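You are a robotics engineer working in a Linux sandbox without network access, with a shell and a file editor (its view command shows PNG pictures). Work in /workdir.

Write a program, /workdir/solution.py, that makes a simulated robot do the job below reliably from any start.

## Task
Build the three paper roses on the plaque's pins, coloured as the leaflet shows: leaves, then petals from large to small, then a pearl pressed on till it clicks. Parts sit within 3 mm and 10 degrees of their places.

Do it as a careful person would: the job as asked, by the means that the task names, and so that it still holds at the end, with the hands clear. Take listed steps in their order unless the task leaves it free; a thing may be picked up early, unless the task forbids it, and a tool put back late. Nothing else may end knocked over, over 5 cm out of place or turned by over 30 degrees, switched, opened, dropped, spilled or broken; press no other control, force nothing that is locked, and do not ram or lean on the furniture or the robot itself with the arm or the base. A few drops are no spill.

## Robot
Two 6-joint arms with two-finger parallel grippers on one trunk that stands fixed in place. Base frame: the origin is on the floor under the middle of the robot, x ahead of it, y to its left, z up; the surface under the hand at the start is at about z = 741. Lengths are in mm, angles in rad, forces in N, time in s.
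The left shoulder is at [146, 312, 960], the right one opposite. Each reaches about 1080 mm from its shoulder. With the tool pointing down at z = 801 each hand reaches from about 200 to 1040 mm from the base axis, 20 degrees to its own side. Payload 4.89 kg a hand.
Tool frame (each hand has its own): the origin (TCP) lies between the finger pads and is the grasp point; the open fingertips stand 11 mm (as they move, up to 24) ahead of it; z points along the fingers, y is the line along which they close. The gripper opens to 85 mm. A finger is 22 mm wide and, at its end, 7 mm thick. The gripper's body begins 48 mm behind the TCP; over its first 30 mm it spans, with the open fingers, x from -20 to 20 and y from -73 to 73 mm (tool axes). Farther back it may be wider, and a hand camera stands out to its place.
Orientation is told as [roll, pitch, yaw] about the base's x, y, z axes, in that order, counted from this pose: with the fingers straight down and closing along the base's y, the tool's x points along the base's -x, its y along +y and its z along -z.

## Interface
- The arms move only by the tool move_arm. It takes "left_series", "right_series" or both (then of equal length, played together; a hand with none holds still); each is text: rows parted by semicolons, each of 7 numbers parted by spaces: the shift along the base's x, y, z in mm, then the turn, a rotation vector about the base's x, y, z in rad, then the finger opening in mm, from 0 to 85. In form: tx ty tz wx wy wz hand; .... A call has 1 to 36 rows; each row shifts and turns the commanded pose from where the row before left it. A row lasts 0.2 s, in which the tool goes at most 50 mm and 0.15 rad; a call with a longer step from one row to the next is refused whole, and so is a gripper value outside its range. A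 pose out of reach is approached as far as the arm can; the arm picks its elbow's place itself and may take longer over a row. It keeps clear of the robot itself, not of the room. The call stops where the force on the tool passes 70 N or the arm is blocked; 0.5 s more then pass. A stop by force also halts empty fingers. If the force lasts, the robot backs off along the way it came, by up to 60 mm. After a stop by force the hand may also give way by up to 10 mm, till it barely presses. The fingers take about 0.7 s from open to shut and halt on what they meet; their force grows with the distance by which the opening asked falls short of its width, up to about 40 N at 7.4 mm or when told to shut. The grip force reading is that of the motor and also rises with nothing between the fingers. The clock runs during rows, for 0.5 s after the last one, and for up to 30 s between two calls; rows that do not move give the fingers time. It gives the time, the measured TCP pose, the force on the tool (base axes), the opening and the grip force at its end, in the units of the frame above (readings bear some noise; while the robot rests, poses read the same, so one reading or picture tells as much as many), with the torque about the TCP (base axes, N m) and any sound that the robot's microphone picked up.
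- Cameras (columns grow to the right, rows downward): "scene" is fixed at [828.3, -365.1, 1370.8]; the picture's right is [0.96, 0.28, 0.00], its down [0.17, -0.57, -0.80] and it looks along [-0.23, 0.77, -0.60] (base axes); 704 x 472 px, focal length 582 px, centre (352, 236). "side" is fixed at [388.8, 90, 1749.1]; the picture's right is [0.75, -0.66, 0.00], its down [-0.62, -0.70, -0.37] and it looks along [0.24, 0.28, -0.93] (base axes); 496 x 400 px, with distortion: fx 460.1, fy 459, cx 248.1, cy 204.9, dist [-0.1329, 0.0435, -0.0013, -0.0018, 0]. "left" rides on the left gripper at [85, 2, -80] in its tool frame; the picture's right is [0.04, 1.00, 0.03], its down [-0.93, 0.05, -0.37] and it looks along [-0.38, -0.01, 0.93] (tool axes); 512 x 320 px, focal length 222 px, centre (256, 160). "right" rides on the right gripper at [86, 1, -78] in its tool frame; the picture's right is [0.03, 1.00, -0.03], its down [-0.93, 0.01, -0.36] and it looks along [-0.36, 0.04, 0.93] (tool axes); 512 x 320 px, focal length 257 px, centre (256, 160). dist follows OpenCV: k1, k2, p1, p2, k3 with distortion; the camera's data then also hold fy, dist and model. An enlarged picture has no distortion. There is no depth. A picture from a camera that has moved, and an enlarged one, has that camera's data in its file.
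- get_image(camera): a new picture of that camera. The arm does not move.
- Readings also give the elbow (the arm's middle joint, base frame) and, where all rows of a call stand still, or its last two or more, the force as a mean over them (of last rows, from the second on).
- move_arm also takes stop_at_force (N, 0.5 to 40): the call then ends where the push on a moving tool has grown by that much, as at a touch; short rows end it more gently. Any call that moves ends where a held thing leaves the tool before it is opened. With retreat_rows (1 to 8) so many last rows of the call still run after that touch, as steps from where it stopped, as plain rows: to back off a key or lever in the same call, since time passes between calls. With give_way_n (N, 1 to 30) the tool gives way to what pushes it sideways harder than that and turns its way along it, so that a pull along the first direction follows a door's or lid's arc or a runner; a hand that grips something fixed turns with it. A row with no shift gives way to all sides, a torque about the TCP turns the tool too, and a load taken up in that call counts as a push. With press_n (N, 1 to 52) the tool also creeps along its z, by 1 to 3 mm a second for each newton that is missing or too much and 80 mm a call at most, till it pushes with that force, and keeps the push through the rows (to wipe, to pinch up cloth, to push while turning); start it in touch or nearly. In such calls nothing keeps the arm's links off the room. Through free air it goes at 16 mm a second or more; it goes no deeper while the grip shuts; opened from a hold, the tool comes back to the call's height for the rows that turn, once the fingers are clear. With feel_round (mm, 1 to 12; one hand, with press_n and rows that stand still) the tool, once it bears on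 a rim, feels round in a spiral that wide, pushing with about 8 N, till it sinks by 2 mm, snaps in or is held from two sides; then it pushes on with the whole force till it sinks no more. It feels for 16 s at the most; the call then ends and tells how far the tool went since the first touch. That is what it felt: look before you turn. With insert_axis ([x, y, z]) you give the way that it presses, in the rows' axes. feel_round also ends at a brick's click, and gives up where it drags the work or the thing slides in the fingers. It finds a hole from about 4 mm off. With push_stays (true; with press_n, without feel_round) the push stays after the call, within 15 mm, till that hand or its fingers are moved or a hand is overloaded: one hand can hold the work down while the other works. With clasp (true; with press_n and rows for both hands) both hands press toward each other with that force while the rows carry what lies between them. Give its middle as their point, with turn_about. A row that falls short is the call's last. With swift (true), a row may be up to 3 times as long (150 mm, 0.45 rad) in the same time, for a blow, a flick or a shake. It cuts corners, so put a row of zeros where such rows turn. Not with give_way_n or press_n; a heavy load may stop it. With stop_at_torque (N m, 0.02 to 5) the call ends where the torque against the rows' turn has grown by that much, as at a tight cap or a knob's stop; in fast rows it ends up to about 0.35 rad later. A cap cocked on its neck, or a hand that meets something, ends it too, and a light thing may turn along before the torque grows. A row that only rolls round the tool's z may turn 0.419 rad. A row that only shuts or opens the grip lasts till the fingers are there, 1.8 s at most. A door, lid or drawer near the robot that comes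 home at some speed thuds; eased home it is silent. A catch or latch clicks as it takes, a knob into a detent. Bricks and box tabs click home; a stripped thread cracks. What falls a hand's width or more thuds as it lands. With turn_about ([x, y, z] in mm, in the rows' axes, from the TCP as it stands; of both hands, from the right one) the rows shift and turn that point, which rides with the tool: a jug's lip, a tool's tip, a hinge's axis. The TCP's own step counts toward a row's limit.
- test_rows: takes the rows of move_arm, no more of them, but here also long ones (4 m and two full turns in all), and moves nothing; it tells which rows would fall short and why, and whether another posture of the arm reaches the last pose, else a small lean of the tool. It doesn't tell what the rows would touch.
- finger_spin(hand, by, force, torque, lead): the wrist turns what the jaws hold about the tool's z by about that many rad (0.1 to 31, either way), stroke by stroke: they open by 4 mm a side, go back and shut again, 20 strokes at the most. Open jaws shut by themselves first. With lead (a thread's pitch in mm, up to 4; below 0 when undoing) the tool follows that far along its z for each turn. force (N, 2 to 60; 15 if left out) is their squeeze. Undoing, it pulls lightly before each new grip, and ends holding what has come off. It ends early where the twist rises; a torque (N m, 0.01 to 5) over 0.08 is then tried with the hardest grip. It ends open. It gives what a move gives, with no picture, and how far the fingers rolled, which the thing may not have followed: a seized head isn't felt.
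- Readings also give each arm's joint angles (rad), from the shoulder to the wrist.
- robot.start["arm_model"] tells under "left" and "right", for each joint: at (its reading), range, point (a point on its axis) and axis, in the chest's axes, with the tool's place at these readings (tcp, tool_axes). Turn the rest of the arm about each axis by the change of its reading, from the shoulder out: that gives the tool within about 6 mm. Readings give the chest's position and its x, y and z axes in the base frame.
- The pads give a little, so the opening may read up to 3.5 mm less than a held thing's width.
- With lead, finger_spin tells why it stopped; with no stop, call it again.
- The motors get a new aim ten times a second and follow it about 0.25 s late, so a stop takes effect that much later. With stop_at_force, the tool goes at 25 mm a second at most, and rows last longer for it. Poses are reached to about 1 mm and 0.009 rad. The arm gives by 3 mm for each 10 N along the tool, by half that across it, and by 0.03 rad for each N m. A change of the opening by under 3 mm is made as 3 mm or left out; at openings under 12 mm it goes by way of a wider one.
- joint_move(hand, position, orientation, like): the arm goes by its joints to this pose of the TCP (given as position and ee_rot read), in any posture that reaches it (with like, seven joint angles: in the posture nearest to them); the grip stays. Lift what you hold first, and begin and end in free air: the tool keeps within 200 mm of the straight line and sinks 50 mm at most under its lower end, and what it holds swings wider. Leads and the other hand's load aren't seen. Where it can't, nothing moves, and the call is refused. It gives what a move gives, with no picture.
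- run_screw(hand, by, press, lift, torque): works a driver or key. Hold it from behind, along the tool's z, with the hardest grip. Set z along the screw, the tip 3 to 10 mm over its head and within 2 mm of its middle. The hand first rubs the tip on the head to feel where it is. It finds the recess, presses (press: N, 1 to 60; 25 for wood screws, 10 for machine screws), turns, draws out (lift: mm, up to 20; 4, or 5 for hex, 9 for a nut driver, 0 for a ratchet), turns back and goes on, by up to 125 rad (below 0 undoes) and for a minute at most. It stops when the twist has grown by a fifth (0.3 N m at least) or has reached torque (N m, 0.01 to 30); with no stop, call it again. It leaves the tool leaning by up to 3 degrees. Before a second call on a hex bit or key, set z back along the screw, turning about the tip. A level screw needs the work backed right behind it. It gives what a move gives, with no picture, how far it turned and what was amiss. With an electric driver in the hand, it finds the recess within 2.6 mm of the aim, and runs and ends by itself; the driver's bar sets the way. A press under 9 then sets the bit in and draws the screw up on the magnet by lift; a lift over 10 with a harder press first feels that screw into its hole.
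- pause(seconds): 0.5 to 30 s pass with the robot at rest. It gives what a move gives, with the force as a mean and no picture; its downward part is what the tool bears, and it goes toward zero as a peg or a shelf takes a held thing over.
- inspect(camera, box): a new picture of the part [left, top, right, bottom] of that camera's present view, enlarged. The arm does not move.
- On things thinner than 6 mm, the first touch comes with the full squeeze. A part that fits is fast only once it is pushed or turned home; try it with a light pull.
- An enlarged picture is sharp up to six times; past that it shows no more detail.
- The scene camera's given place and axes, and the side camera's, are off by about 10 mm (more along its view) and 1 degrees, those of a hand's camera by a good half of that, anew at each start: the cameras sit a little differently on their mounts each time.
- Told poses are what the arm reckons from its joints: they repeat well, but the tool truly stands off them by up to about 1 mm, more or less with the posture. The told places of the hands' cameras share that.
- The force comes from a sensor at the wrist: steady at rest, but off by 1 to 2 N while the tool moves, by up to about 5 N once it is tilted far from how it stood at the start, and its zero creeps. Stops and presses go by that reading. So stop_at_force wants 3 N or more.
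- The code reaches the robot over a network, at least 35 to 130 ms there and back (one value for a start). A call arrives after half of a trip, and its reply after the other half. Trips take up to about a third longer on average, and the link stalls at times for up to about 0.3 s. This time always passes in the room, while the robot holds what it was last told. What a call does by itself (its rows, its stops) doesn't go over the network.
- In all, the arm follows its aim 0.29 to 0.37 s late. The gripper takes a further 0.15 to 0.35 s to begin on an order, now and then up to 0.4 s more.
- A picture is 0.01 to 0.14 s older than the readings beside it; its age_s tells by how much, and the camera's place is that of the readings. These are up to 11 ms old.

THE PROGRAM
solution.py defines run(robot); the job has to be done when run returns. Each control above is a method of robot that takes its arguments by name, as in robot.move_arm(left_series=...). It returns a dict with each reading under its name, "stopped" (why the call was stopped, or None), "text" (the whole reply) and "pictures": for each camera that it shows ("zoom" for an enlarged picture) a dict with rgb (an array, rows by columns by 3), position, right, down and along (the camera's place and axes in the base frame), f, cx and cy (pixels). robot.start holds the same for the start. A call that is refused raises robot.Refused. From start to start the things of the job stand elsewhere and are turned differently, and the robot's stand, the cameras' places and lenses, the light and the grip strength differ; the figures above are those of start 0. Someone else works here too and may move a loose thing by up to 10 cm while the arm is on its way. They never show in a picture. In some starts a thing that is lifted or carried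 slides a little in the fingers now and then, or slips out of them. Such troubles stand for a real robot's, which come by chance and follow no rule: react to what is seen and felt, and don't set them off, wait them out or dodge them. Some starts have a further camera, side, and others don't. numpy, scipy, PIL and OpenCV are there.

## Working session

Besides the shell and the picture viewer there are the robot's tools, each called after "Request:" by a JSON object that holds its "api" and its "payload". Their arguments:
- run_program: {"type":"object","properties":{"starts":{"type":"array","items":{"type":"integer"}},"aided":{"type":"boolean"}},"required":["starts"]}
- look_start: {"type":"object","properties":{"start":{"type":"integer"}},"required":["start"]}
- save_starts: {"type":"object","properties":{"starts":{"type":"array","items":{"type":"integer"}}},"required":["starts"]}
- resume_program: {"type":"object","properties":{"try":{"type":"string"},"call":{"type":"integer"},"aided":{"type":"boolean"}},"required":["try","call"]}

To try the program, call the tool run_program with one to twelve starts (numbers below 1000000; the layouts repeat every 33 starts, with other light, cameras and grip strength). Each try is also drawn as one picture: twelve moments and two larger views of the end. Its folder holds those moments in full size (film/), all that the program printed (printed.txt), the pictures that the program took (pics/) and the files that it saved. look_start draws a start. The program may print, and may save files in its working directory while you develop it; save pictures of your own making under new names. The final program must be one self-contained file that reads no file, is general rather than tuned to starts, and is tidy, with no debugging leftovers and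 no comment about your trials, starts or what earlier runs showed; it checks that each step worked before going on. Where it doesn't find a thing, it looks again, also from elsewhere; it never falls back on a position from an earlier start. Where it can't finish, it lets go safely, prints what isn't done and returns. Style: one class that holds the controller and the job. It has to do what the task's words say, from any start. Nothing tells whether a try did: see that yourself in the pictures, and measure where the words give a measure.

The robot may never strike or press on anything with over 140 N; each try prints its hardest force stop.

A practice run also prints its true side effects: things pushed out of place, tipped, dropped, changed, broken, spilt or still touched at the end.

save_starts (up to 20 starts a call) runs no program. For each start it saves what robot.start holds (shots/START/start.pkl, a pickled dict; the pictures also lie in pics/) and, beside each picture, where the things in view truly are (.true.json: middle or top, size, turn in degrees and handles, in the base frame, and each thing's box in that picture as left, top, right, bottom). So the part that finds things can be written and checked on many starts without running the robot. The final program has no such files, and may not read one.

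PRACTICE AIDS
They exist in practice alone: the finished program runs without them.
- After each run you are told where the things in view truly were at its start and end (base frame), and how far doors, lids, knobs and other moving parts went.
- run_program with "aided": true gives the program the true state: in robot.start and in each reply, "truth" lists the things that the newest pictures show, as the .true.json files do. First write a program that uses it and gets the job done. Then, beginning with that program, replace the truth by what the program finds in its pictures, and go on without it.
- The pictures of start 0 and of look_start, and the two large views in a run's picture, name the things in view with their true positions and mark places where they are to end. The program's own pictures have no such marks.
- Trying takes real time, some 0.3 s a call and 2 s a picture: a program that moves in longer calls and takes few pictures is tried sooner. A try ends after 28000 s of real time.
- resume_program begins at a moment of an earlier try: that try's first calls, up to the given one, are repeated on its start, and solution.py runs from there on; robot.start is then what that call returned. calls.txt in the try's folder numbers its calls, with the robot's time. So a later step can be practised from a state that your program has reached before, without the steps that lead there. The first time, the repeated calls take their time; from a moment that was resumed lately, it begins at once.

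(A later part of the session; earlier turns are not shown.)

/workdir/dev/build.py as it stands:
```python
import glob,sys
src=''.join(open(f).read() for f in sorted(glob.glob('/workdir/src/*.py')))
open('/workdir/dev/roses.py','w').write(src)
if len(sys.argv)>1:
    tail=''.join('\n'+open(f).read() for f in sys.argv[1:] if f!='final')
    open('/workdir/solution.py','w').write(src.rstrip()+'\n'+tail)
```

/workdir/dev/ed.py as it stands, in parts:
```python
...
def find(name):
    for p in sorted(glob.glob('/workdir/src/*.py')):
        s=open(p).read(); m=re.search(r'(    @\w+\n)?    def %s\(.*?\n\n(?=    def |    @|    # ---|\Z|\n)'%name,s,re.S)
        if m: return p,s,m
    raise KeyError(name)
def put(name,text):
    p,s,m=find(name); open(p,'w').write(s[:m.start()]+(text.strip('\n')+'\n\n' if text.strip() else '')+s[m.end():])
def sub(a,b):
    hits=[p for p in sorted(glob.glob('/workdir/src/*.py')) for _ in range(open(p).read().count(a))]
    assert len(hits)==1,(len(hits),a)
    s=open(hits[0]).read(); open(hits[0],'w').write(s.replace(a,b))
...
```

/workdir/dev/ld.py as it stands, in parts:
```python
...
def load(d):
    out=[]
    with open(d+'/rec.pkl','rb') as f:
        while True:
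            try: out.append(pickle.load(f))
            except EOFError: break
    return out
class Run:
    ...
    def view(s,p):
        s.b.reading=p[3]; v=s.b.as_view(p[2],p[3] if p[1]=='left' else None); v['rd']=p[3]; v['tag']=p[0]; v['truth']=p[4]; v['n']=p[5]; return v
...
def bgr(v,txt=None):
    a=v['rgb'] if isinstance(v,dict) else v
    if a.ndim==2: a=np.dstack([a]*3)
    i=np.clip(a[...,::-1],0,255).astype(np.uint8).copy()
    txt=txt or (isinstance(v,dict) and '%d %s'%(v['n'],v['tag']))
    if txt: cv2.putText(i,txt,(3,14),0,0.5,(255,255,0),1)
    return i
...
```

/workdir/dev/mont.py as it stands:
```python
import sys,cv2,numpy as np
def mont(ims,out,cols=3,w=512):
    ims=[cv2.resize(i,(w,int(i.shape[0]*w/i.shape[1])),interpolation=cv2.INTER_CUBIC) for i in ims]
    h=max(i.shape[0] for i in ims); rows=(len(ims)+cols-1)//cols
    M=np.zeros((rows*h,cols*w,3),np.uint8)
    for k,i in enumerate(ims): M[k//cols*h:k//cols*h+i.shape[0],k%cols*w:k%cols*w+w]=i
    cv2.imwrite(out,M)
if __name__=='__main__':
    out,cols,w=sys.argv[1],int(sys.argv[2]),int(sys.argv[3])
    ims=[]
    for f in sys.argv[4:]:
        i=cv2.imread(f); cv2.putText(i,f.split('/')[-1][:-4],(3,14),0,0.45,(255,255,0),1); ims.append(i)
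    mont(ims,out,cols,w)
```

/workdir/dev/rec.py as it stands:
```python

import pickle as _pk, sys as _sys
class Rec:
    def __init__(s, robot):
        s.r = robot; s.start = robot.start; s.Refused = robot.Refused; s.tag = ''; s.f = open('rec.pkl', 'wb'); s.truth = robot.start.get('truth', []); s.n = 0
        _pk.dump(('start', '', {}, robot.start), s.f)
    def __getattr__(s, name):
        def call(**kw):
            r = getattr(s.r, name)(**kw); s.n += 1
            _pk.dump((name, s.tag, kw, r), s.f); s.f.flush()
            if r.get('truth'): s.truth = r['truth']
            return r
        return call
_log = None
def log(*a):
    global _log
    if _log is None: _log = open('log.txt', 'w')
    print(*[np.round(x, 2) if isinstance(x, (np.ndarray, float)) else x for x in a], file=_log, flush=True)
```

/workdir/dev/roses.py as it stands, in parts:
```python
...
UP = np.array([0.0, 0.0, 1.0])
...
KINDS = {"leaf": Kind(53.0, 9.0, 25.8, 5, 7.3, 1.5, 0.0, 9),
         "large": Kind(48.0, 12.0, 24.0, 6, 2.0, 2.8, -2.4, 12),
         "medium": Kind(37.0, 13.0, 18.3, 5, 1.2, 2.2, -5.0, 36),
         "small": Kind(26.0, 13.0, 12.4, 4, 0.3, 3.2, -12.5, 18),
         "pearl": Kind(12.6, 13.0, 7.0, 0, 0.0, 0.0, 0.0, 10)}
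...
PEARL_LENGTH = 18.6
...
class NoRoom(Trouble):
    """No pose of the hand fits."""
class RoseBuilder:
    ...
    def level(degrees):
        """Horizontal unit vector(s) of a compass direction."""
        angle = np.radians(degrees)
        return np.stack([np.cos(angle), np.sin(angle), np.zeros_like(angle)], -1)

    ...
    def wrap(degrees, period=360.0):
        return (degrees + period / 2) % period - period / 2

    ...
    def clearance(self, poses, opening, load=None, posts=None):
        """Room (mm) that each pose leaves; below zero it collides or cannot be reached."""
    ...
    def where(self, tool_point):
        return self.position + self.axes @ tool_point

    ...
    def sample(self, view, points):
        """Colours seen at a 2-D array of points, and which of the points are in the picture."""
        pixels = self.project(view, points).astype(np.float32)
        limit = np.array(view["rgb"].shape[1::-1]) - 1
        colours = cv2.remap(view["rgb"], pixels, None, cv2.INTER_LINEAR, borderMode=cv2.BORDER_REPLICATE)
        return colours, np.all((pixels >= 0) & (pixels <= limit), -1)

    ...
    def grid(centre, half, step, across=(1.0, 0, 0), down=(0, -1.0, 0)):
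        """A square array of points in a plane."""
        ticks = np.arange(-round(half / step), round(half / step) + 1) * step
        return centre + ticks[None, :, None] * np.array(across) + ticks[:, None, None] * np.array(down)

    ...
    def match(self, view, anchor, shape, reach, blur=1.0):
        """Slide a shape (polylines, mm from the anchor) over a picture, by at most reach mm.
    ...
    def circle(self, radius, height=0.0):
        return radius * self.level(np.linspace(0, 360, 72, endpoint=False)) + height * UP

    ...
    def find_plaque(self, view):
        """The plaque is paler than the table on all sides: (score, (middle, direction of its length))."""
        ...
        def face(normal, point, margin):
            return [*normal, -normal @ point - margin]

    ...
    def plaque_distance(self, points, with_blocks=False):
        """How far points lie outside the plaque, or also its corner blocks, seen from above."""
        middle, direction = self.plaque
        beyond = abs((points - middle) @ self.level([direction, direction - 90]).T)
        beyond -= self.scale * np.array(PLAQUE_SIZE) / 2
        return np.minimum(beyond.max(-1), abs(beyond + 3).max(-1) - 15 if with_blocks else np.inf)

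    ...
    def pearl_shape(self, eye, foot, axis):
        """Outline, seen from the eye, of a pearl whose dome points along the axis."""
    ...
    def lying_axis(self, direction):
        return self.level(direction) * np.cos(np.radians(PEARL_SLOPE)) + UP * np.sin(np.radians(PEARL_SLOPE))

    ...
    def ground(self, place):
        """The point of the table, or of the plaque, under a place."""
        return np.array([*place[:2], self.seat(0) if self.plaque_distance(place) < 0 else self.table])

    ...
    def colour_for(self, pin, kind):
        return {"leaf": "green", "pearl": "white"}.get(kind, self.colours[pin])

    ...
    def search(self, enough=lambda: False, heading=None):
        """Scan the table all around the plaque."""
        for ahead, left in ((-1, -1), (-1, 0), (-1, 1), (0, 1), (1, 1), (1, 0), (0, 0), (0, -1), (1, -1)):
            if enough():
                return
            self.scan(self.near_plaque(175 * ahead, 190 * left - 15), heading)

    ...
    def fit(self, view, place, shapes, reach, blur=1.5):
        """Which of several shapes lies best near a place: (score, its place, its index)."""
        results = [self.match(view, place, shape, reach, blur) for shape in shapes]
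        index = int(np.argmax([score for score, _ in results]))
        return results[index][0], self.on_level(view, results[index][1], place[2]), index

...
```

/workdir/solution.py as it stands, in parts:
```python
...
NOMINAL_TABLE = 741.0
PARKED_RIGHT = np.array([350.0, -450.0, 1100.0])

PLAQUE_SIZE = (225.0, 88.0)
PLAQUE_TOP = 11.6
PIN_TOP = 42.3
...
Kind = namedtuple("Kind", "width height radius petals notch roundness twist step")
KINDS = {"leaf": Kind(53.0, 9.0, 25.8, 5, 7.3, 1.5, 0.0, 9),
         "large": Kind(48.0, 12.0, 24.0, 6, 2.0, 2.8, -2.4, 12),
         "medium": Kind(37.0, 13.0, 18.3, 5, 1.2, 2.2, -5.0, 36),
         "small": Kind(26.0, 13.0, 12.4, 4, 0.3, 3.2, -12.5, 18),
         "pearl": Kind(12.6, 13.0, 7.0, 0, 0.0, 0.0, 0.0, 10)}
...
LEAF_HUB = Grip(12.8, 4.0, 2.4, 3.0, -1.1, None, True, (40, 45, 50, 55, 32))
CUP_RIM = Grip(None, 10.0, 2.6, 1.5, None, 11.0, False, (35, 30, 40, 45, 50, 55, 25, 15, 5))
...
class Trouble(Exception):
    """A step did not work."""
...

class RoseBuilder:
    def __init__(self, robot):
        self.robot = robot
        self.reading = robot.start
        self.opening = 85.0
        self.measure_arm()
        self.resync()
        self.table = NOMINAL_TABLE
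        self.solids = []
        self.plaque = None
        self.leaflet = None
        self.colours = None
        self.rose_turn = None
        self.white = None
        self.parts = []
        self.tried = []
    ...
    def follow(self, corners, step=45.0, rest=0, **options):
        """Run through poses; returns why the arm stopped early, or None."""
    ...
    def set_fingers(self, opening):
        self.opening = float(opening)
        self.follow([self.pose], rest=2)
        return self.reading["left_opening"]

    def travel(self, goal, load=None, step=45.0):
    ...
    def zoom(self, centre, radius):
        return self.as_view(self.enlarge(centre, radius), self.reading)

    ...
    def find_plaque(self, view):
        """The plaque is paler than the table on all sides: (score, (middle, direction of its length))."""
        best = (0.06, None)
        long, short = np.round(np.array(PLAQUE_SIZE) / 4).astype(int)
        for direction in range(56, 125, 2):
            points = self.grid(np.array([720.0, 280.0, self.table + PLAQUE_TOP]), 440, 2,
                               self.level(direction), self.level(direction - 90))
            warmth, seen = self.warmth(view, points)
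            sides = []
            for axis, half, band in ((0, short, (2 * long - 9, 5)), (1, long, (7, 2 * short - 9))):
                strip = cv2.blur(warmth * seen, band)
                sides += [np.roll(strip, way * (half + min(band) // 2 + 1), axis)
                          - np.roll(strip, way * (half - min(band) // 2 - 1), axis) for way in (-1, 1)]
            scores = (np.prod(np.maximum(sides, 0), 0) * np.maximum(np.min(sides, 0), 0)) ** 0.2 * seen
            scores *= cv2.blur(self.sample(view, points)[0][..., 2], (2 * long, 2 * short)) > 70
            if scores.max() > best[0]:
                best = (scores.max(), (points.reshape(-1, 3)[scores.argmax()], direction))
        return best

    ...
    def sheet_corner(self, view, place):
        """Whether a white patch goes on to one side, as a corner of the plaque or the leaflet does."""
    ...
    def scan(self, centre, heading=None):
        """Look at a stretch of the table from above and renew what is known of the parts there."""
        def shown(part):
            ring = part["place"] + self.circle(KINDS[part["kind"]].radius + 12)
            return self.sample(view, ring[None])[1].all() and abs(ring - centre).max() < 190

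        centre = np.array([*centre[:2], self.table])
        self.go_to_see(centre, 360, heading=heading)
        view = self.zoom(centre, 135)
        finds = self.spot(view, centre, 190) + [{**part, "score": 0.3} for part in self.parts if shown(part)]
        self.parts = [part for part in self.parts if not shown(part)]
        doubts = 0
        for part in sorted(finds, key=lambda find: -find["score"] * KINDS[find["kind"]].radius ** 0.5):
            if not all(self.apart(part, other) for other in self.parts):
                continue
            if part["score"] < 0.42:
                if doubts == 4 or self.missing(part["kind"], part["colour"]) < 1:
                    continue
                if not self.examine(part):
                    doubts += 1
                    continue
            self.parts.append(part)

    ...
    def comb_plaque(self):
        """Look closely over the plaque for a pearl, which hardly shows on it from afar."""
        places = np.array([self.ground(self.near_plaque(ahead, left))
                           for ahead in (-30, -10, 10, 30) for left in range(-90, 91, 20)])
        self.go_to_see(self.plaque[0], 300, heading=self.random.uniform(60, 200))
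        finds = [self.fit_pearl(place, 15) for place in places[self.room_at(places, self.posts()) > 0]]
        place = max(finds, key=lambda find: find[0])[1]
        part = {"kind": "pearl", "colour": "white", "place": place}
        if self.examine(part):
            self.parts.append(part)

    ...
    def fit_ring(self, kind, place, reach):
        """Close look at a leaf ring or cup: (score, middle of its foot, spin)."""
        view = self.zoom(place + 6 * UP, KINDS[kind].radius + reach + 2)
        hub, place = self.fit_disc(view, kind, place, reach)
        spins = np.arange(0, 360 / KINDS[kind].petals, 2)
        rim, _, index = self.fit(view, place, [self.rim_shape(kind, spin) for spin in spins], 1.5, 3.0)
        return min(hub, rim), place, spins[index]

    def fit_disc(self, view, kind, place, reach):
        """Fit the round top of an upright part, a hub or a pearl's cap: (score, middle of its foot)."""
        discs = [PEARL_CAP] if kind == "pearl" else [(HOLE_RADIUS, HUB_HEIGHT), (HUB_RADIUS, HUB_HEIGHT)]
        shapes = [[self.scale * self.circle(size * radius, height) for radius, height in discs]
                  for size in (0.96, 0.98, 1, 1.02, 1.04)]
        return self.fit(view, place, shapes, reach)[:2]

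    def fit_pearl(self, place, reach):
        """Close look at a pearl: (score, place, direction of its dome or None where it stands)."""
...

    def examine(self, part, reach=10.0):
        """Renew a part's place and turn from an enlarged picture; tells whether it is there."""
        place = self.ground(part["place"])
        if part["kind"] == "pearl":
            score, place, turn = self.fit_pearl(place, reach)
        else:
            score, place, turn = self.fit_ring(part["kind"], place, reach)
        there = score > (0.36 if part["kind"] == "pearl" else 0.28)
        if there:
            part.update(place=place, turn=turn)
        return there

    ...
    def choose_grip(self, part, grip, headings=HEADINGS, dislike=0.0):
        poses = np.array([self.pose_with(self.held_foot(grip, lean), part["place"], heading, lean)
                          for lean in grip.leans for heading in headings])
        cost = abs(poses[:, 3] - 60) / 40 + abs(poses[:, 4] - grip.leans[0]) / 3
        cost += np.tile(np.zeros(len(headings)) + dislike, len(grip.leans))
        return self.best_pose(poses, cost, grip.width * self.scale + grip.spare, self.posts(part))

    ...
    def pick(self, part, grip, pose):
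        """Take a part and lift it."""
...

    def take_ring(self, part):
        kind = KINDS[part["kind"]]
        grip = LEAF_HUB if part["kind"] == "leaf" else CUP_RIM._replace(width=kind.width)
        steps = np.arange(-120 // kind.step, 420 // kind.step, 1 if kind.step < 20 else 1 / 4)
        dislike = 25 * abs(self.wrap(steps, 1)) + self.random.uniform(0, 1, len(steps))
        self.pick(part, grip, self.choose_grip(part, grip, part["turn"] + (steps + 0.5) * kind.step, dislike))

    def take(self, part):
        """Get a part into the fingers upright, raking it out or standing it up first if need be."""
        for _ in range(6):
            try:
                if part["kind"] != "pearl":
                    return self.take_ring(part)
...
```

View /tmp/m.png

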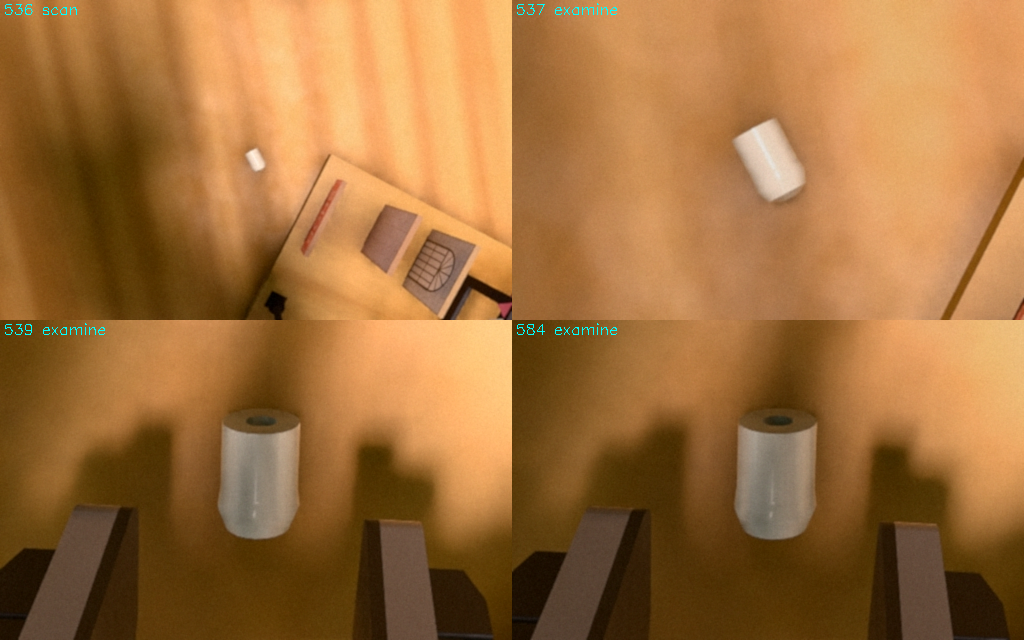

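```bash
cd /workdir && cat > dev/pd.py <<'EOF'
import sys,re; sys.path.insert(0,'/workdir/dev')
from ld import *
out=[]
for d in sorted(glob.glob('/workdir/runs/0[23][4789]_*')):
    try: st=pickle.load(open(d+'/state.pkl','rb'))
    except: continue
    if not re.search('/(028|029|034)_',d): continue
    R=Run(d); R.b.__dict__.update(st)
    P={p[5]:p for p in R.pics}
    for l in open(d+'/log.txt'):
        m=re.match(r'(\d+) examine \{pearl white \[(.*?)\] (.*?)\} -> (\w+) TRUE (\w+) +\[(.*?)\] yaw (\S+) tilt (\d+) \| (.*)',l)
        if not m: continue
        e=np.array(m[6].split(),float); pl=np.array(m[2].split(),float)
        real=m[5]=='pearl' and np.hypot(*e[:2])<10
        v=R.view(P[int(m[1])]); v['rgb']=v['rgb'].astype(np.uint8)
        t=min(v['truth'],key=lambda t:np.linalg.norm(t['centre']-pl)) if v['truth'] else None
        v.pop('truth'); v.pop('rd')
        out.append(dict(run=d.split('/')[-1],n=int(m[1]),view=v,place=pl,turn=m[3],real=real,ok=m[4]=='True',e=e,yaw=float(m[7]),tilt=int(m[8]),scale=R.b.scale,t=t,plaque=R.b.plaque,table=R.b.table))
pickle.dump(out,open('/tmp/pearls.pkl','wb')); print(len(out), out[5]['t'])
EOF
python3 dev/build.py && time python3 dev/pd.py
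```

```text
575 {'name': 'large petal cup', 'centre': [787.0, 325.0, 737.0], 'size': [50.0, 47.0, 12.0], 'yaw': 6.0, 'tilt': 0, 'foot_top_z': [731.0, 743.0]}
real	0m4.086s
user	0m2.468s
sys	0m1.654s
```

```bash
cd /workdir && nproc && cat > dev/pd2.py <<'EOF'
import sys,re; sys.path.insert(0,'/workdir/dev')
from ld import *
from multiprocessing import Pool
cv2.setNumThreads(1)
D=[d for d in pickle.load(open('/tmp/pearls.pkl','rb')) if d['real'] and d['tilt']>60 and d['ok'] and d['turn']!='None']
b=Run('/workdir/runs/034_start136').b
def shape(eye,foot,axis,mode):
    s=b.pearl_shape(eye,foot,axis)
    if mode==0: return s
    sides = np.linalg.svd(axis[None])[2][1:]; ring=b.circle(1)[::2,:2]@sides; mid=UP*6.1
    look=(eye-foot)/np.linalg.norm(eye-foot); f=look@axis
    if f<-0.12:
        c=mid-PEARL_LENGTH/2*axis
        r=np.roll(ring,-(np.argmax(ring@look)-8),0)[:17]
        s=s+[b.scale*(c+5.65*r)]
        if mode==2: s+=[b.scale*(c+2.2*ring[::3])]
    return s
def one(d):
    b.scale=d['scale']; v={**d['view'],'rgb':d['view']['rgb'].astype(np.float32),'edges':{}}
    t=float(d['turn']); o=[]
    for mode in (0,1,2):
        o.append([b.fit(v,d['place'],[shape(v['place'],d['place'],b.lying_axis(t+k+j),mode) for j in (-4,-2,0,2,4)],6,2.0)[0] for k in (0,180)])
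    look=v['place']-d['place']; dist=np.linalg.norm(look)
    return np.r_[np.ravel(o),look@b.lying_axis(t)/dist,dist]
with Pool(4) as p: A=np.array(p.map(one,D))
print(len(A))
for m in range(3):
    mg=A[:,2*m]-A[:,2*m+1]; print('mode',m,np.percentile(mg,[0,2,5,25,50]))
    for i in np.argsort(abs(mg))[:12]: print('  ',D[i]['run'],D[i]['n'],A[i])
EOF
time OMP_NUM_THREADS=1 python3 dev/pd2.py
```

```text
2
259
mode 0 [-0.01  0.03  0.07  0.14  0.21]
   034_start136 584 [  0.59   0.59   0.62   0.59   0.59   0.59  -0.34 159.83]
   034_start136 575 [  0.6    0.59   0.6    0.61   0.6    0.58   0.44 158.96]
   034_start136 539 [  0.6    0.61   0.6    0.64   0.6    0.59   0.44 158.06]
   034_start136 557 [  0.62   0.6    0.62   0.64   0.62   0.59   0.44 159.23]
   034_start136 566 [  0.63   0.6    0.63   0.63   0.63   0.6    0.44 158.74]
   034_start136 548 [  0.63   0.6    0.63   0.64   0.63   0.59   0.44 158.49]
   029_start53 409 [  0.41   0.36   0.41   0.36   0.41   0.36   0.07 361.11]
   034_start136 459 [  0.59   0.54   0.59   0.43   0.59   0.4    0.33 162.96]
   034_start136 385 [  0.6    0.55   0.6    0.44   0.6    0.41   0.34 163.93]
   034_start158 381 [  0.6    0.54   0.6    0.47   0.6    0.43   0.32 170.75]
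   034_start159 403 [  0.43   0.37   0.43   0.37   0.43   0.37   0.15 162.35]
   034_start159 547 [  0.48   0.41   0.48   0.41   0.48   0.41   0.15 163.83]
mode 1 [-0.04  0.03  0.07  0.15  0.21]
   034_start136 566 [  0.63   0.6    0.63   0.63   0.63   0.6    0.44 158.74]
   034_start136 548 [  0.63   0.6    0.63   0.64   0.63   0.59   0.44 158.49]
   034_start136 575 [  0.6    0.59   0.6    0.61   0.6    0.58   0.44 158.96]
   034_start136 557 [  0.62   0.6    0.62   0.64   0.62   0.59   0.44 159.23]
   034_start136 584 [  0.59   0.59   0.62   0.59   0.59   0.59  -0.34 159.83]
   034_start135 388 [  0.71   0.62   0.65   0.62   0.61   0.62  -0.27 170.36]
   034_start136 539 [  0.6    0.61   0.6    0.64   0.6    0.59   0.44 158.06]
   034_start132 90 [  0.74   0.65   0.69   0.65   0.65   0.65  -0.33 404.28]
   029_start53 409 [  0.41   0.36   0.41   0.36   0.41   0.36   0.07 361.11]
   028_start43 381 [  0.62   0.54   0.6    0.54   0.57   0.54  -0.32 177.01]
   034_start159 403 [  0.43   0.37   0.43   0.37   0.43   0.37   0.15 162.35]
   034_start159 547 [  0.48   0.41   0.48   0.41   0.48   0.41   0.15 163.83]
mode 2 [-0.    0.03  0.06  0.16  0.22]
   034_start136 584 [  0.59   0.59   0.62   0.59   0.59   0.59  -0.34 159.83]
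   034_start136 539 [  0.6    0.61   0.6    0.64   0.6    0.59   0.44 158.06]
   034_start135 388 [  0.71   0.62   0.65   0.62   0.61   0.62  -0.27 170.36]
   034_start132 90 [  0.74   0.65   0.69   0.65   0.65   0.65  -0.33 404.28]
   034_start136 575 [  0.6    0.59   0.6    0.61   0.6    0.58   0.44 158.96]
   028_start29 402 [  0.64   0.55   0.62   0.55   0.58   0.55  -0.21 165.52]
   034_start136 557 [  0.62   0.6    0.62   0.64   0.62   0.59   0.44 159.23]
   034_start136 566 [  0.63   0.6    0.63   0.63   0.63   0.6    0.44 158.74]
   034_start136 548 [  0.63   0.6    0.63   0.64   0.63   0.59   0.44 158.49]
   034_start132 451 [  0.71   0.56   0.64   0.56   0.6    0.56  -0.2  168.05]
   028_start43 381 [  0.62   0.54   0.6    0.54   0.57   0.54  -0.32 177.01]
   029_start53 409 [  0.41   0.36   0.41   0.36   0.41   0.36   0.07 361.11]
real	0m59.472s
user	1m56.591s
sys	0m0.413s
```

```bash
cd /workdir && cat > dev/sp.py <<'EOF'
import sys,re; sys.path.insert(0,'/workdir/dev')
from ld import *
import collections
S=collections.defaultdict(list); V=[]
for d in sorted(glob.glob('/workdir/runs/'+sys.argv[1])):
    st=pickle.load(open(d+'/state.pkl','rb')); R=Run(d); b=R.b; b.__dict__.update(st); P={p[5]:p for p in R.pics}
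    ex=[]
    for l in open(d+'/log.txt'):
        m=re.match(r'(\d+) examine \{(\w+) \w+ \[(.*?)\] (.*?)\} -> True TRUE (\w+) +\[(.*?)\] yaw (\S+)',l)
        if m and m[2]!='pearl':
            k=m[2]; per=360/KINDS[k].petals; ex.append(b.wrap(float(m[4])-float(m[7]),per))
            v=R.view(P[int(m[1])]); v['rgb']=v['rgb'].astype(np.uint8); V.append(('ex',k,v,np.array(m[3].split(),float),float(m[7]),b.scale))
        m=re.match(r'(\d+) sight_held (\w+) .*? -> \[(.*?)\] TRUE .* yaw (\S+)',l)
        if m and m[2]!='pearl':
            k=m[2]; per=360/KINDS[k].petals; held=b.wrap(float(m[4])-b.rose_turn,per)
            v=R.view(P[int(m[1])]); v['rgb']=v['rgb'].astype(np.uint8); V.append(('held',k,v,b.where(np.array(m[3].split(),float)),float(m[4]),b.scale))
        m=re.match(r'(\d+) seat_error \d (\d) .* TRUE (\w+) .* yaw (\S+)',l)
        if m and m[2]!='4' and k.startswith(m[3]):
            S[k].append((ex[-2],ex[-1],held,b.wrap(float(m[4])-b.rose_turn,per)))
for k in S:
    A=np.array(S[k]); A=np.c_[A,A[:,2]+A[:,1],A[:,3]-A[:,2]]
    print(k,len(A),'cols: far near held final gripturn release'); print('  mean',A.mean(0),'sd',A.std(0),'max',abs(A).max(0))
pickle.dump(V,open('/tmp/spin.pkl','wb'))
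EOF
python3 dev/sp.py '034_*'; python3 - <<'EOF'
import sys; sys.path.insert(0,'/workdir/dev')
from ld import *
V=pickle.load(open('/tmp/spin.pkl','rb'))
ims=[]
for tag,k in (('ex','small'),('held','small'),('held','leaf')):
    L=[v for v in V if v[0]==tag and v[1]==k]; ims+=[bgr(v[2]) for v in L[::len(L)//3+1][:3]]
mont(ims,'/tmp/m.png',3,460)
EOF
```

```text
leaf 36 cols: far near held final gripturn release
  mean [-1.17 -1.11  2.39  2.26  1.28 -0.14] sd [0.65 0.66 3.34 4.4  3.4  2.04] max [ 2.    2.   10.92 10.92  9.92 10.  ]
large 36 cols: far near held final gripturn release
  mean [-0.08  0.19 -0.13 -0.63  0.06 -0.5 ] sd [0.68 0.66 0.88 1.81 0.55 1.42] max [1.   1.   1.8  8.08 1.13 7.  ]
medium 36 cols: far near held final gripturn release
  mean [-0.69  0.25 -0.08  0.26  0.17  0.33] sd [0.78 0.68 1.42 1.67 1.37 0.75] max [2.  1.  6.8 7.8 7.8 3. ]
small 36 cols: far near held final gripturn release
  mean [-2.97 -0.42  0.56  1.87  0.14  1.31] sd [2.09 1.26 1.39 4.5  0.73 3.76] max [9.   3.   4.33 9.33 1.57 8.  ]
```

View /tmp/m.png

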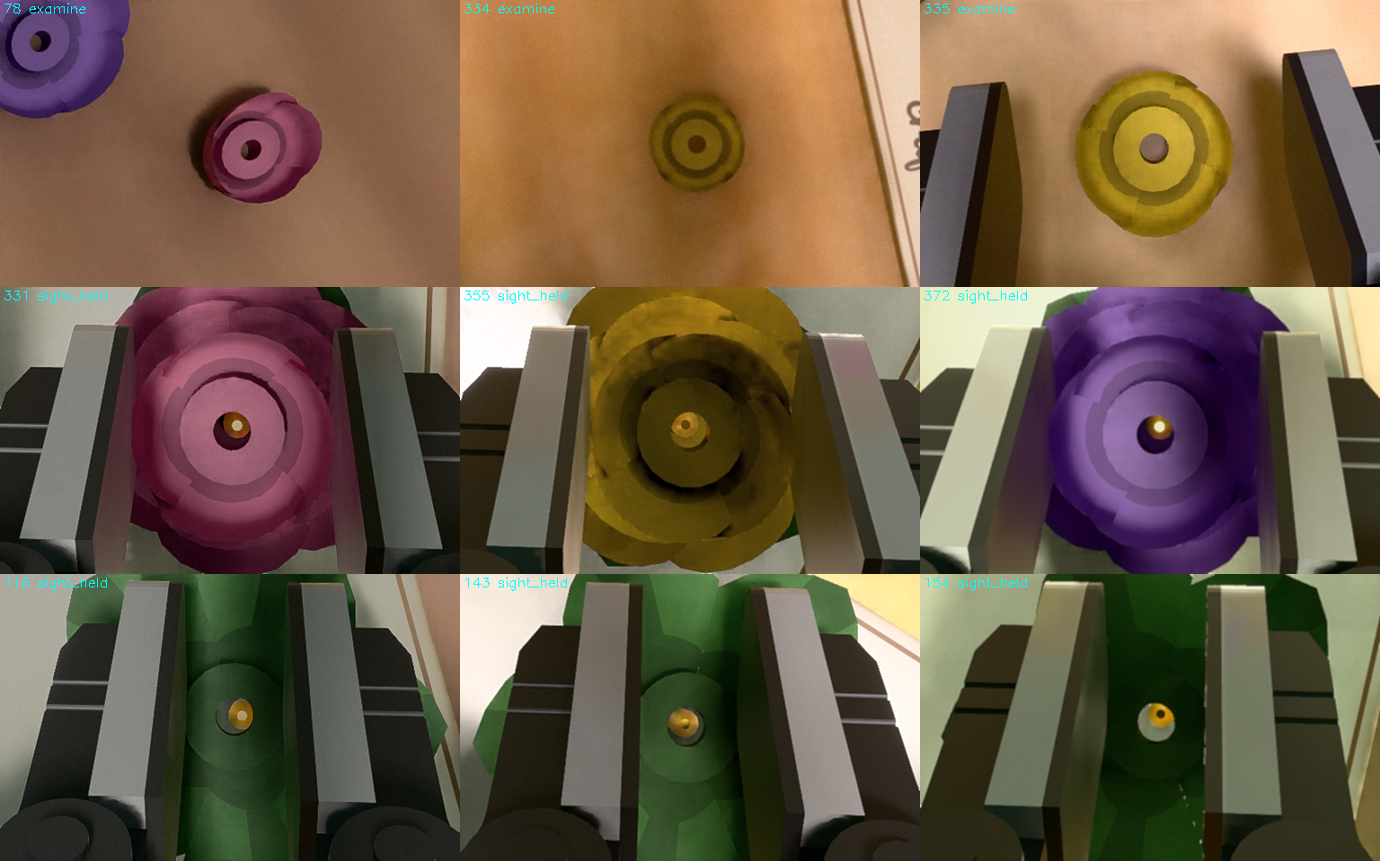

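```bash
cd /workdir && cat dev/ed.py && python3 - <<'EOF'
import sys; sys.path.insert(0,'dev')
from ed import *
put('fit_pearl','''    def fit_pearl(self, place, reach, about=None):
        """Close look at a pearl: (score, place, direction of its dome or None where it stands).

        Seen aslant its ends look alike, so the dome's rough direction may be given.
        """
        view = self.zoom(place + 7 * UP, 14 + reach)
        standing = self.fit_disc(view, "pearl", place, reach)
        turns = np.arange(0, 360, 10) if about is None else about + np.arange(-130, 131, 10)
        for finer in (np.arange(-8, 9, 2), 0):
            shapes = [self.pearl_shape(view["place"], place, self.lying_axis(turn)) for turn in turns]
            score, found, index = self.fit(view, place, shapes, reach, 2.0)
            turns = turns[index] + finer
        if score < 0.56 and self.sheet_corner(view, found):
            score = 0
        return (*standing, None) if standing[0] > max(score, 0.4) else (score, found, float(turns))
''')
sub('def examine(self, part, reach=10.0):','def examine(self, part, about=None):')
sub('self.fit_pearl(place, reach)\n        else:\n            score, place, turn = self.fit_ring(part["kind"], place, reach)','self.fit_pearl(place, 10, about)\n        else:\n            score, place, turn = self.fit_ring(part["kind"], place, 10)')
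sub('''        if not self.examine(part):
            raise Trouble("the part is no longer''','''        if not self.examine(part, turn):
            raise Trouble("the part is no longer''')
put('take_ring','''    def take_ring(self, part):
        """Pick up a leaf ring or cup, and see how the grip has turned it."""
        kind = KINDS[part["kind"]]
        grip = LEAF_HUB if part["kind"] == "leaf" else CUP_RIM._replace(width=kind.width)
        steps = np.arange(-120 // kind.step, 420 // kind.step, 1 if kind.step < 20 else 1 / 4)
        headings = part["turn"] + (steps + 0.5) * kind.step
        dislike = 25 * abs(self.wrap(steps, 1)) + self.random.uniform(0, 1, len(steps))
        self.pick(part, grip, self.choose_grip(part, grip, headings, dislike))
        score, _, turn = self.fit_ring(part["kind"], self.where(self.held["foot"]), 3)
        if score > 0.25:
            part["turn"] = turn
''')
sub('Kind(53.0, 9.0, 25.8, 5, 7.3, 1.5, 0.0, 9)','Kind(53.0, 9.0, 25.8, 5, 7.3, 1.5, -1.0, 9)')
sub('3.2, -12.5, 18)','3.2, -14.0, 18)')
EOF
python3 dev/build.py final && awk 'length>112{print FILENAME": "FNR": "length": "$0}' src/*.py; python3 -m pyflakes solution.py 2>&1 | head
```

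```text
import re,glob
def find(name):
    for p in sorted(glob.glob('/workdir/src/*.py')):
        s=open(p).read(); m=re.search(r'(    @\w+\n)?    def %s\(.*?\n\n(?=    def |    @|    # ---|\Z|\n)'%name,s,re.S)
        if m: return p,s,m
    raise KeyError(name)
def put(name,text):
    p,s,m=find(name); open(p,'w').write(s[:m.start()]+(text.strip('\n')+'\n\n' if text.strip() else '')+s[m.end():])
def sub(a,b):
    hits=[p for p in sorted(glob.glob('/workdir/src/*.py')) for _ in range(open(p).read().count(a))]
    assert len(hits)==1,(len(hits),a)
    s=open(hits[0]).read(); open(hits[0],'w').write(s.replace(a,b))
if __name__=='__main__':
    import sys
    for n in sys.argv[1:]: print(find(n)[2].group(0),end='')
src/e_room.py: 110: 115:         solids = [sheet, np.array([face(-back, foot, -90)]), np.array([face(self.level(direction), middle, -640)])]
src/e_room.py: 138: 113:         rgb, seen = self.sample(view, self.grid(foot + upward * width / 3, width / 2 + 10, 0.6, across, -upward))
src/e_room.py: 142: 119:             ink = ndimage.binary_fill_holes(ndimage.binary_opening((tint[..., 2] < threshold) & seen, np.ones((5, 5))))
src/e_room.py: 191: 114:         finds = sorted((self.find_plaque(self.look(camera)) for camera in ("left", "scene")), key=lambda f: -f[0])
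src/f_parts.py: 105: 117:         wanted = sum(count <= layer and self.colour_for(pin, kind) == colour for pin, count in enumerate(self.built))
src/g_handling.py: 39: 117:         openings = np.linspace(width + grip.spare, max(width + grip.spare, 2.2 * KINDS[part["kind"]].radius + 10), 8)
src/g_handling.py: 217: 113:         cost = abs(headings - self.pose[3]) / 40 + 1.5 * askew + 200 * (self.clearance(waiting, width, load) < 3)
python3.13: No module named pyflakes
```

```bash
cd /workdir && python3 - <<'EOF'
import sys; sys.path.insert(0,'dev')
from ed import *
sub('''        solids = [sheet, np.array([face(-back, foot, -90)]), np.array([face(self.level(direction), middle, -640)])]
''','''        limits = [face(-back, foot, -90), face(self.level(direction), middle, -640)]
        solids = [sheet, *np.array(limits)[:, None]]
''')
sub('''        rgb, seen = self.sample(view, self.grid(foot + upward * width / 3, width / 2 + 10, 0.6, across, -upward))
''','''        sheet = self.grid(foot + upward * width / 3, width / 2 + 10, 0.6, across, -upward)
        rgb, seen = self.sample(view, sheet)
''')
sub('''            ink = ndimage.binary_fill_holes(ndimage.binary_opening((tint[..., 2] < threshold) & seen, np.ones((5, 5))))
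''','''            ink = ndimage.binary_opening((tint[..., 2] < threshold) & seen, np.ones((5, 5)))
            ink = ndimage.binary_fill_holes(ink)
''')
sub('''        finds = sorted((self.find_plaque(self.look(camera)) for camera in ("left", "scene")), key=lambda f: -f[0])
        guess = finds[attempt % 2][1]
        target = np.array([550.0 + 80 * attempt, 0, self.table]) if guess is None else guess[0]
        wall = self.solids[0][0]
        if guess is None:
            target -= wall[:3] * (wall @ [*target, 1] - 330)
''','''        finds = [self.find_plaque(self.look(camera)) for camera in ("left", "scene")]
        guess = sorted(finds, key=lambda find: -find[0])[attempt % 2][1]
        if guess:
            target = guess[0]
        else:
            wall, target = self.solids[0][0], np.array([550.0 + 80 * attempt, 0, self.table])
            target -= wall[:3] * (wall @ [*target, 1] - 330)
''')
sub('''        wanted = sum(count <= layer and self.colour_for(pin, kind) == colour for pin, count in enumerate(self.built))
''','''        wanted = sum(count <= layer and self.colour_for(pin, kind) == colour
                     for pin, count in enumerate(self.built))
''')
sub('''        openings = np.linspace(width + grip.spare, max(width + grip.spare, 2.2 * KINDS[part["kind"]].radius + 10), 8)
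''','''        out_of_view = 2.2 * KINDS[part["kind"]].radius + 10
        openings = np.linspace(width + grip.spare, max(width + grip.spare, out_of_view), 8)
''')
sub('''        cost = abs(headings - self.pose[3]) / 40 + 1.5 * askew + 200 * (self.clearance(waiting, width, load) < 3)
''','''        cramped = self.clearance(waiting, width, load) < 3
        cost = abs(headings - self.pose[3]) / 40 + 1.5 * askew + 200 * cramped
''')
EOF
ls runs | tail -22 | head -12; grep -n "rake\|examine\|TROUBLE" runs/032*/log.txt | cut -c1-150 | sed -n 1,40p
```

```text
029_start22
029_start24
029_start32
029_start53
030_start21
030_start23
030_start25
031_start23
032_start23
033_start25
034_start132
034_start134
7:16 examine {pearl white [671.6 197.8 732.5] 62.00} -> True TRUE pearl [-1.6 -1.8 -0.5] yaw -20.0 tilt 87 | 39 45 45
9:17 examine {medium pink [763.1 281.7 743.9] 24.00} -> True TRUE mediu [-0.1 -0.7 1.1] yaw -122.0 tilt 21 | 68 54
10:17 choose_grip TROUBLE no room for the hand
13:23 rake {medium pink [781.9 274.9 732.5] 24.00} -> None 
14:26 examine {pearl white [670.4 195.9 732.5] 244.00} -> True TRUE pearl [-0.4 0.1 -0.5] yaw -20.0 tilt 87 | 40 43 46
16:27 examine {medium pink [766.7 281.1 743.9] 14.00} -> True TRUE mediu [0.3 -0.1 1.1] yaw -128.0 tilt 16 | 66 68
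17:27 choose_grip TROUBLE no room for the hand
20:33 rake {medium pink [785.5 274.2 732.5] 14.00} -> None 
21:36 examine {medium pink [785.5 274.2 732.5] 14.00} -> False TRUE mediu [-2.5 0.8 5.5] yaw -116.0 tilt 44 | 46 25
22:37 examine {pearl white [670.5 195.9 732.5] 244.00} -> True TRUE pearl [-0.5 0.1 -0.5] yaw -20.0 tilt 87 | 41 42 45
23:38 examine {medium pink [740.0 309.2 732.5] } -> False TRUE leaf  [6.0 6.8 9.5] yaw -93.0 tilt 0 | 21 29
24:39 examine {medium pink [789.7 274.2 732.5] } -> False TRUE mediu [-6.7 0.8 5.5] yaw -116.0 tilt 44 | 45 25
25:40 examine {medium pink [783.4 274.9 732.5] } -> False TRUE mediu [-0.4 0.1 5.5] yaw -116.0 tilt 44 | 44 25
27:40 add_layer TROUBLE the part is no longer where it was seen
29:44 examine {medium pink [782.7 275.6 732.5] } -> False TRUE mediu [0.3 -0.6 5.5] yaw -116.0 tilt 44 | 37 23
30:45 examine {medium pink [789.7 277.7 732.5] } -> False TRUE mediu [-6.7 -2.7 5.5] yaw -116.0 tilt 44 | 37 23
35:52 examine {small pink [636.0 307.3 732.5] 66.00} -> True TRUE small [-1.0 -0.3 -0.5] yaw -25.0 tilt 0 | 86 80
40:61 examine {medium pink [784.5 275.1 732.5] } -> False TRUE mediu [-1.5 -0.1 5.5] yaw -116.0 tilt 44 | 45 25
41:62 examine {pearl white [671.2 197.6 732.5] 64.00} -> True TRUE pearl [-1.2 -1.6 -0.5] yaw -20.0 tilt 87 | 41 40 42
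42:63 examine {medium pink [789.4 273.7 732.5] } -> False TRUE mediu [-6.4 1.3 5.5] yaw -116.0 tilt 44 | 46 26
43:64 examine {medium pink [755.8 319.2 732.5] } -> False TRUE leaf  [-9.8 -3.2 9.5] yaw -93.0 tilt 0 | 51 2
44:65 examine {medium pink [783.1 275.1 732.5] } -> False TRUE mediu [-0.1 -0.1 5.5] yaw -116.0 tilt 44 | 46 25
46:65 add_layer TROUBLE the part is no longer where it was seen
48:69 examine {medium pink [782.4 275.5 732.5] } -> False TRUE mediu [0.6 -0.5 5.5] yaw -116.0 tilt 44 | 37 22
49:70 examine {medium pink [790.1 277.6 732.5] } -> False TRUE mediu [-7.1 -2.6 5.5] yaw -116.0 tilt 44 | 37 15
54:77 examine {small pink [636.1 307.5 732.5] 66.00} -> True TRUE small [-1.1 -0.5 -0.5] yaw -25.0 tilt 0 | 85 82
59:86 examine {medium pink [783.8 275.1 732.5] } -> False TRUE mediu [-0.8 -0.1 5.5] yaw -116.0 tilt 44 | 45 25
60:87 examine {pearl white [670.4 195.8 732.5] 244.00} -> True TRUE pearl [-0.4 0.2 -0.5] yaw -20.0 tilt 87 | 40 41 45
61:88 examine {medium pink [789.4 275.1 732.5] } -> False TRUE mediu [-6.4 -0.1 5.5] yaw -116.0 tilt 44 | 45 25
62:89 examine {medium pink [753.7 323.4 732.5] } -> False TRUE leaf  [-7.7 -7.4 9.5] yaw -93.0 tilt 0 | 67 4
63:90 examine {medium pink [783.1 274.4 732.5] } -> False TRUE mediu [-0.1 0.6 5.5] yaw -116.0 tilt 44 | 44 25
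65:90 add_layer TROUBLE the part is no longer where it was seen
67:94 examine {pearl white [670.3 196.0 732.5] 246.00} -> True TRUE pearl [-0.3 -0.0 -0.5] yaw -20.0 tilt 87 | 40 55 68
68:95 examine {medium pink [783.0 275.2 732.5] } -> False TRUE mediu [0.0 -0.2 5.5] yaw -116.0 tilt 44 | 35 15
69:96 examine {medium pink [790.0 277.3 732.5] } -> False TRUE mediu [-7.0 -2.3 5.5] yaw -116.0 tilt 44 | 37 24
74:103 examine {small pink [636.1 307.4 732.5] 66.00} -> True TRUE small [-1.1 -0.4 -0.5] yaw -25.0 tilt 0 | 86 81
79:112 examine {medium pink [783.8 275.1 732.5] } -> False TRUE mediu [-0.8 -0.1 5.5] yaw -116.0 tilt 44 | 46 25
80:113 examine {pearl white [670.5 196.0 732.5] 244.00} -> True TRUE pearl [-0.5 0.0 -0.5] yaw -20.0 tilt 87 | 41 42 45
81:114 examine {medium pink [789.4 275.1 732.5] } -> False TRUE mediu [-6.4 -0.1 5.5] yaw -116.0 tilt 44 | 45 25
82:115 examine {medium pink [753.7 323.4 732.5] } -> False TRUE leaf  [-7.7 -7.4 9.5] yaw -93.0 tilt 0 | 64 4
```

```bash
cd /workdir && python3 - <<'EOF'
import sys; sys.path.insert(0,'dev')
from ed import *
put('examine','''    def leaning(self, kind, place):
        """Whether a leaf ring or cup at this place must be leaning on the plaque's edge."""
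        return kind != "pearl" and 0 < self.plaque_distance(place) < 0.8 * KINDS[kind].radius

    def examine(self, part, about=None):
        """Renew a part's place and turn from an enlarged picture; tells whether it is there."""
        kind, place = part["kind"], self.ground(part["place"])
        if kind == "pearl":
            score, place, turn = self.fit_pearl(place, 10, about)
            there = score > 0.36
        else:
            score, place, turn = self.fit_ring(kind, place, 10)
            there = score > (0.2 if self.leaning(kind, place) else 0.28)
        if there:
            part.update(place=place, turn=turn)
        return there
''')
sub('''        """Pick up a leaf ring or cup, and see how the grip has turned it."""
''','''        """Pick up a leaf ring or cup, and see how the grip has turned it."""
        if self.leaning(part["kind"], part["place"]):
            raise NoRoom("the part leans on the plaque")
''')
EOF
cat dev/resume.py; ls runs/030_start23/*.pkl; head -3 runs/032_start23/calls.txt | cut -c1-200
```

```text
"""usage: resume.py statefile [tail files...]: solution.py that skips the survey"""
import sys,pickle,base64,subprocess,zlib
st=pickle.load(open(sys.argv[1],'rb'))
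for k in ('reading','mount','heard'): st.pop(k,None)
open('/tmp/_st.py','w').write('''
import base64 as _b, zlib as _z
def _survey(self):
    self.__dict__.update(_pk.loads(_z.decompress(_b.b64decode(%r))))
RoseBuilder.survey = _survey
_init = RoseBuilder.__init__
def _i(self, robot):
    robot.start = {**_pk.loads(_z.decompress(_b.b64decode(%r))), **robot.pause(seconds=0.5), 'pictures': robot.get_image(camera='left')['pictures']}
    _init(self, robot)
RoseBuilder.__init__ = _i
'''%(base64.b64encode(zlib.compress(pickle.dumps(st))), base64.b64encode(zlib.compress(pickle.dumps({k:v for k,v in pickle.load(open(sys.argv[1].rsplit('/',1)[0]+'/rec.pkl','rb'))[3].items() if k not in('pictures','truth')})))))
subprocess.run(['python3','/workdir/dev/build.py','/workdir/dev/rec.py','/workdir/dev/trace.py','/tmp/_st.py',*sys.argv[2:]])
runs/030_start23/rec.pkl
runs/030_start23/state.pkl
runs/030_start23/state116.pkl
runs/030_start23/state143.pkl
runs/030_start23/state189.pkl
runs/030_start23/state211.pkl
runs/030_start23/state258.pkl
runs/030_start23/state299.pkl
runs/030_start23/state378.pkl
runs/030_start23/state401.pkl
runs/030_start23/state425.pkl
runs/030_start23/state454.pkl
runs/030_start23/state499.pkl
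runs/030_start23/state635.pkl
1 2.7 s move_arm
2 2.8 s get_image
3 3.1 s get_image
```

```bash
cd /workdir && python3 dev/resume.py runs/030_start23/state635.pkl
```

```text
(no output)
```

Request:
{"api": "resume_program", "payload": {"try": "030_start23", "call": 635, "aided": true}}

```text
start 23: the program ran to its end; ended at 1183 s after 178 calls; force stops 0; side effects: none; picture: runs/035_start23/film.png
truly, at the start (base frame, mm): leaf ring middle [940.0, 214.0, 736.0], turned -65.0 degrees; leaf ring middle [564.0, 174.0, 736.0], turned -170.0 degrees; leaf ring middle [734.0, 61.0, 736.0], turned 153.0 degrees; large petal cup middle [686.0, 421.0, 738.0], turned -23.0 degrees; large petal cup middle [965.0, 407.0, 738.0], turned -50.0 degrees; large petal cup middle [866.0, 139.0, 738.0], turned 111.0 degrees; medium petal cup middle [929.0, 135.0, 738.0], turned -158.0 degrees; medium petal cup middle [839.0, 436.0, 738.0], turned -62.0 degrees; medium petal cup middle [875.0, 363.0, 738.0], turned 1.0 degrees; small petal cup middle [635.0, 307.0, 738.0], turned -25.0 degrees; small petal cup middle [551.0, 296.0, 738.0], turned -102.0 degrees; small petal cup middle [837.0, 264.0, 738.0], turned -17.0 degrees; pearl stud middle [879.0, -38.0, 738.0], turned -70.0 degrees; pearl stud middle [621.0, 68.0, 738.0], turned 167.0 degrees; pearl stud middle [753.0, -3.0, 738.0], turned -177.0 degrees; street lamp middle [659.0, -169.0, 782.0], turned -113.0 degrees
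truly, at the end (base frame, mm): leaf ring middle [746.0, 316.0, 748.0], turned -95.0 degrees; leaf ring middle [729.0, 175.0, 748.0], turned -168.0 degrees; leaf ring middle [737.0, 245.0, 748.0], turned -170.0 degrees; large petal cup middle [747.0, 316.0, 755.0], turned -27.0 degrees; large petal cup middle [737.0, 245.0, 755.0], turned -38.0 degrees; large petal cup middle [729.0, 175.0, 755.0], turned 143.0 degrees; medium petal cup middle [747.0, 316.0, 760.0], turned -168.0 degrees; medium petal cup middle [737.0, 245.0, 760.0], turned -98.0 degrees; medium petal cup middle [729.0, 175.0, 760.0], turned -26.0 degrees; small petal cup middle [747.0, 316.0, 766.0], turned -2.0 degrees; small petal cup middle [738.0, 245.0, 766.0], turned -101.0 degrees; small petal cup middle [729.0, 174.0, 766.0], turned -1.0 degrees; pearl stud middle [729.0, 175.0, 775.0], turned 62.0 degrees; pearl stud middle [738.0, 245.0, 775.0], turned 89.0 degrees; pearl stud middle [747.0, 316.0, 775.0], turned 176.0 degrees; door plaque middle [728.0, 246.0, 752.0], turned -97.0 degrees
all three roses are built
spin [2, 1, -1, 10, -1, 0, 1, -1, -1, 5, -4, 6] tilt 0
```

```bash
cd /workdir && grep -A3 " pick {\(med\|small\)" runs/035*/log.txt | cut -c1-140; python3 - <<'EOF'
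import sys,re; sys.path.insert(0,'dev')
from ed import *
def doc(name,text):
    p,s,m=find(name); t=m.group(0); head=re.search(r'    def .*?:\n',t,re.S)
    assert '"""' not in t[head.end():head.end()+12],name
    put(name,t[:head.end()]+'        """%s"""\n'%text+t[head.end():])
sub('class RoseBuilder:\n','''class RoseBuilder:
    """Surveys the table, reads the leaflet and builds the roses layer by layer.

    A loose part is a dict: its kind, colour, place (the middle of its foot) and turn. The pins
    count from the left. A view is a picture with its camera's data; a solid is an array of planes.
    """

''')
sub('PARKED_RIGHT = np.array([350.0, -450.0, 1100.0])\n','PARKED_RIGHT = np.array([350.0, -450.0, 1100.0])\nREACH_MIDDLE = (720.0, 280.0)\n')
sub('np.array([720.0, 280.0, self.table + PLAQUE_TOP])','np.array([*REACH_MIDDLE, self.table + PLAQUE_TOP])')
sub('PLAQUE_SIZE = (225.0, 88.0)\n','# Sizes of the kit are nominal; its true scale is measured from the pins.\nPLAQUE_SIZE = (225.0, 88.0)\n')
for n,t in dict(
 tool_of="Position and axes of the left tool in a reading.",
 where="Where a point of the tool frame is now.",
 corrected="A view from the hand with the calibration of the camera's mount applied.",
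 on_level="Where the rays of pixels meet a level plane.",
 pin_shape="Outline of a pin's upper end, told from its tip.",
 calibrate_on_fingers="First calibration of the hand's camera, on the finger pads; returns the sightings.",
 map_room="Find the leaflet, the wall and the other obstacles by stereo from the hand.",
 learn_colours="Look at the leaflet, at another part of it in each attempt, and read it.",
 ring_colour="Median colour between two radii around a centre.",
 choose_grip="The best pose in which to take a part; dislike is an extra cost for each heading.",
 empty_hand="Put a held part on a free spot of the table, and lift the hand.",
 build_layer="Add a layer to each rose that is ready for it; a pearl is pressed on at once.",
 ).items(): doc(n,t)
sub('''        self.follow([self.pose], rest=2)
        return self.reading["left_opening"]
''','''        self.follow([self.pose], rest=2)
''')
EOF
python3 dev/build.py final && python3 - <<'EOF'
import ast,re
s=open('/workdir/solution.py').read(); t=ast.parse(s)
names=[n.name for n in ast.walk(t) if isinstance(n,ast.FunctionDef)]+[x.id for n in t.body if isinstance(n,ast.Assign) for x in n.targets]
print('unused',[n for n in names if len(re.findall(r'\b%s\b'%n,s))<2])
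for f in ast.walk(t):
    if isinstance(f,ast.FunctionDef):
        st={n.id for n in ast.walk(f) if isinstance(n,ast.Name) and isinstance(n.ctx,ast.Store)}|{a.arg for a in f.args.args}; ld={n.id for n in ast.walk(f) if isinstance(n,ast.Name) and isinstance(n.ctx,ast.Load)}
        if st-ld-{'_'}: print(f.name,st-ld-{'_'})
print(max(map(len,s.split('\n'))), len(s.split('\n')), re.findall(r'= self.set_fingers|open\(|truth',s))
EOF
```

```text
46 pick {medium pink [828.3 269.6 732.5] 10.00} G37/10 [830.0 263.0 758.7 100.0 35.0] -> None 36.7 9.1N
47 fit add_layer 3 -> (0.79 [828.2 269.7 762.1] 4) d[-0.4 0.3]
47 fit add_layer 1.50 -> (0.81 [828.1 269.7 762.1] 5) d[-0.1 0.0]
49 fit sight_pin 2.50 -> (0.40 [746.0 316.5 774.1] 0) d[-0.7 0.4]
--
69 pick {small pink [635.1 307.2 732.5] 66.00} G26/10 [630.7 301.3 759.5 53.0 35.0] -> None 25.4 7.7N
70 fit add_layer 3 -> (0.92 [635.1 307.4 762.3] 4) d[-0.1 0.3]
70 fit add_layer 1.50 -> (0.58 [635.1 307.4 762.3] 33) d[0.0 0.0]
72 fit sight_pin 2.50 -> (0.40 [746.1 316.3 774.1] 0) d[0.1 -0.2]
unused ['run', '__init__']
insist {'self'}
112 1482 []
```

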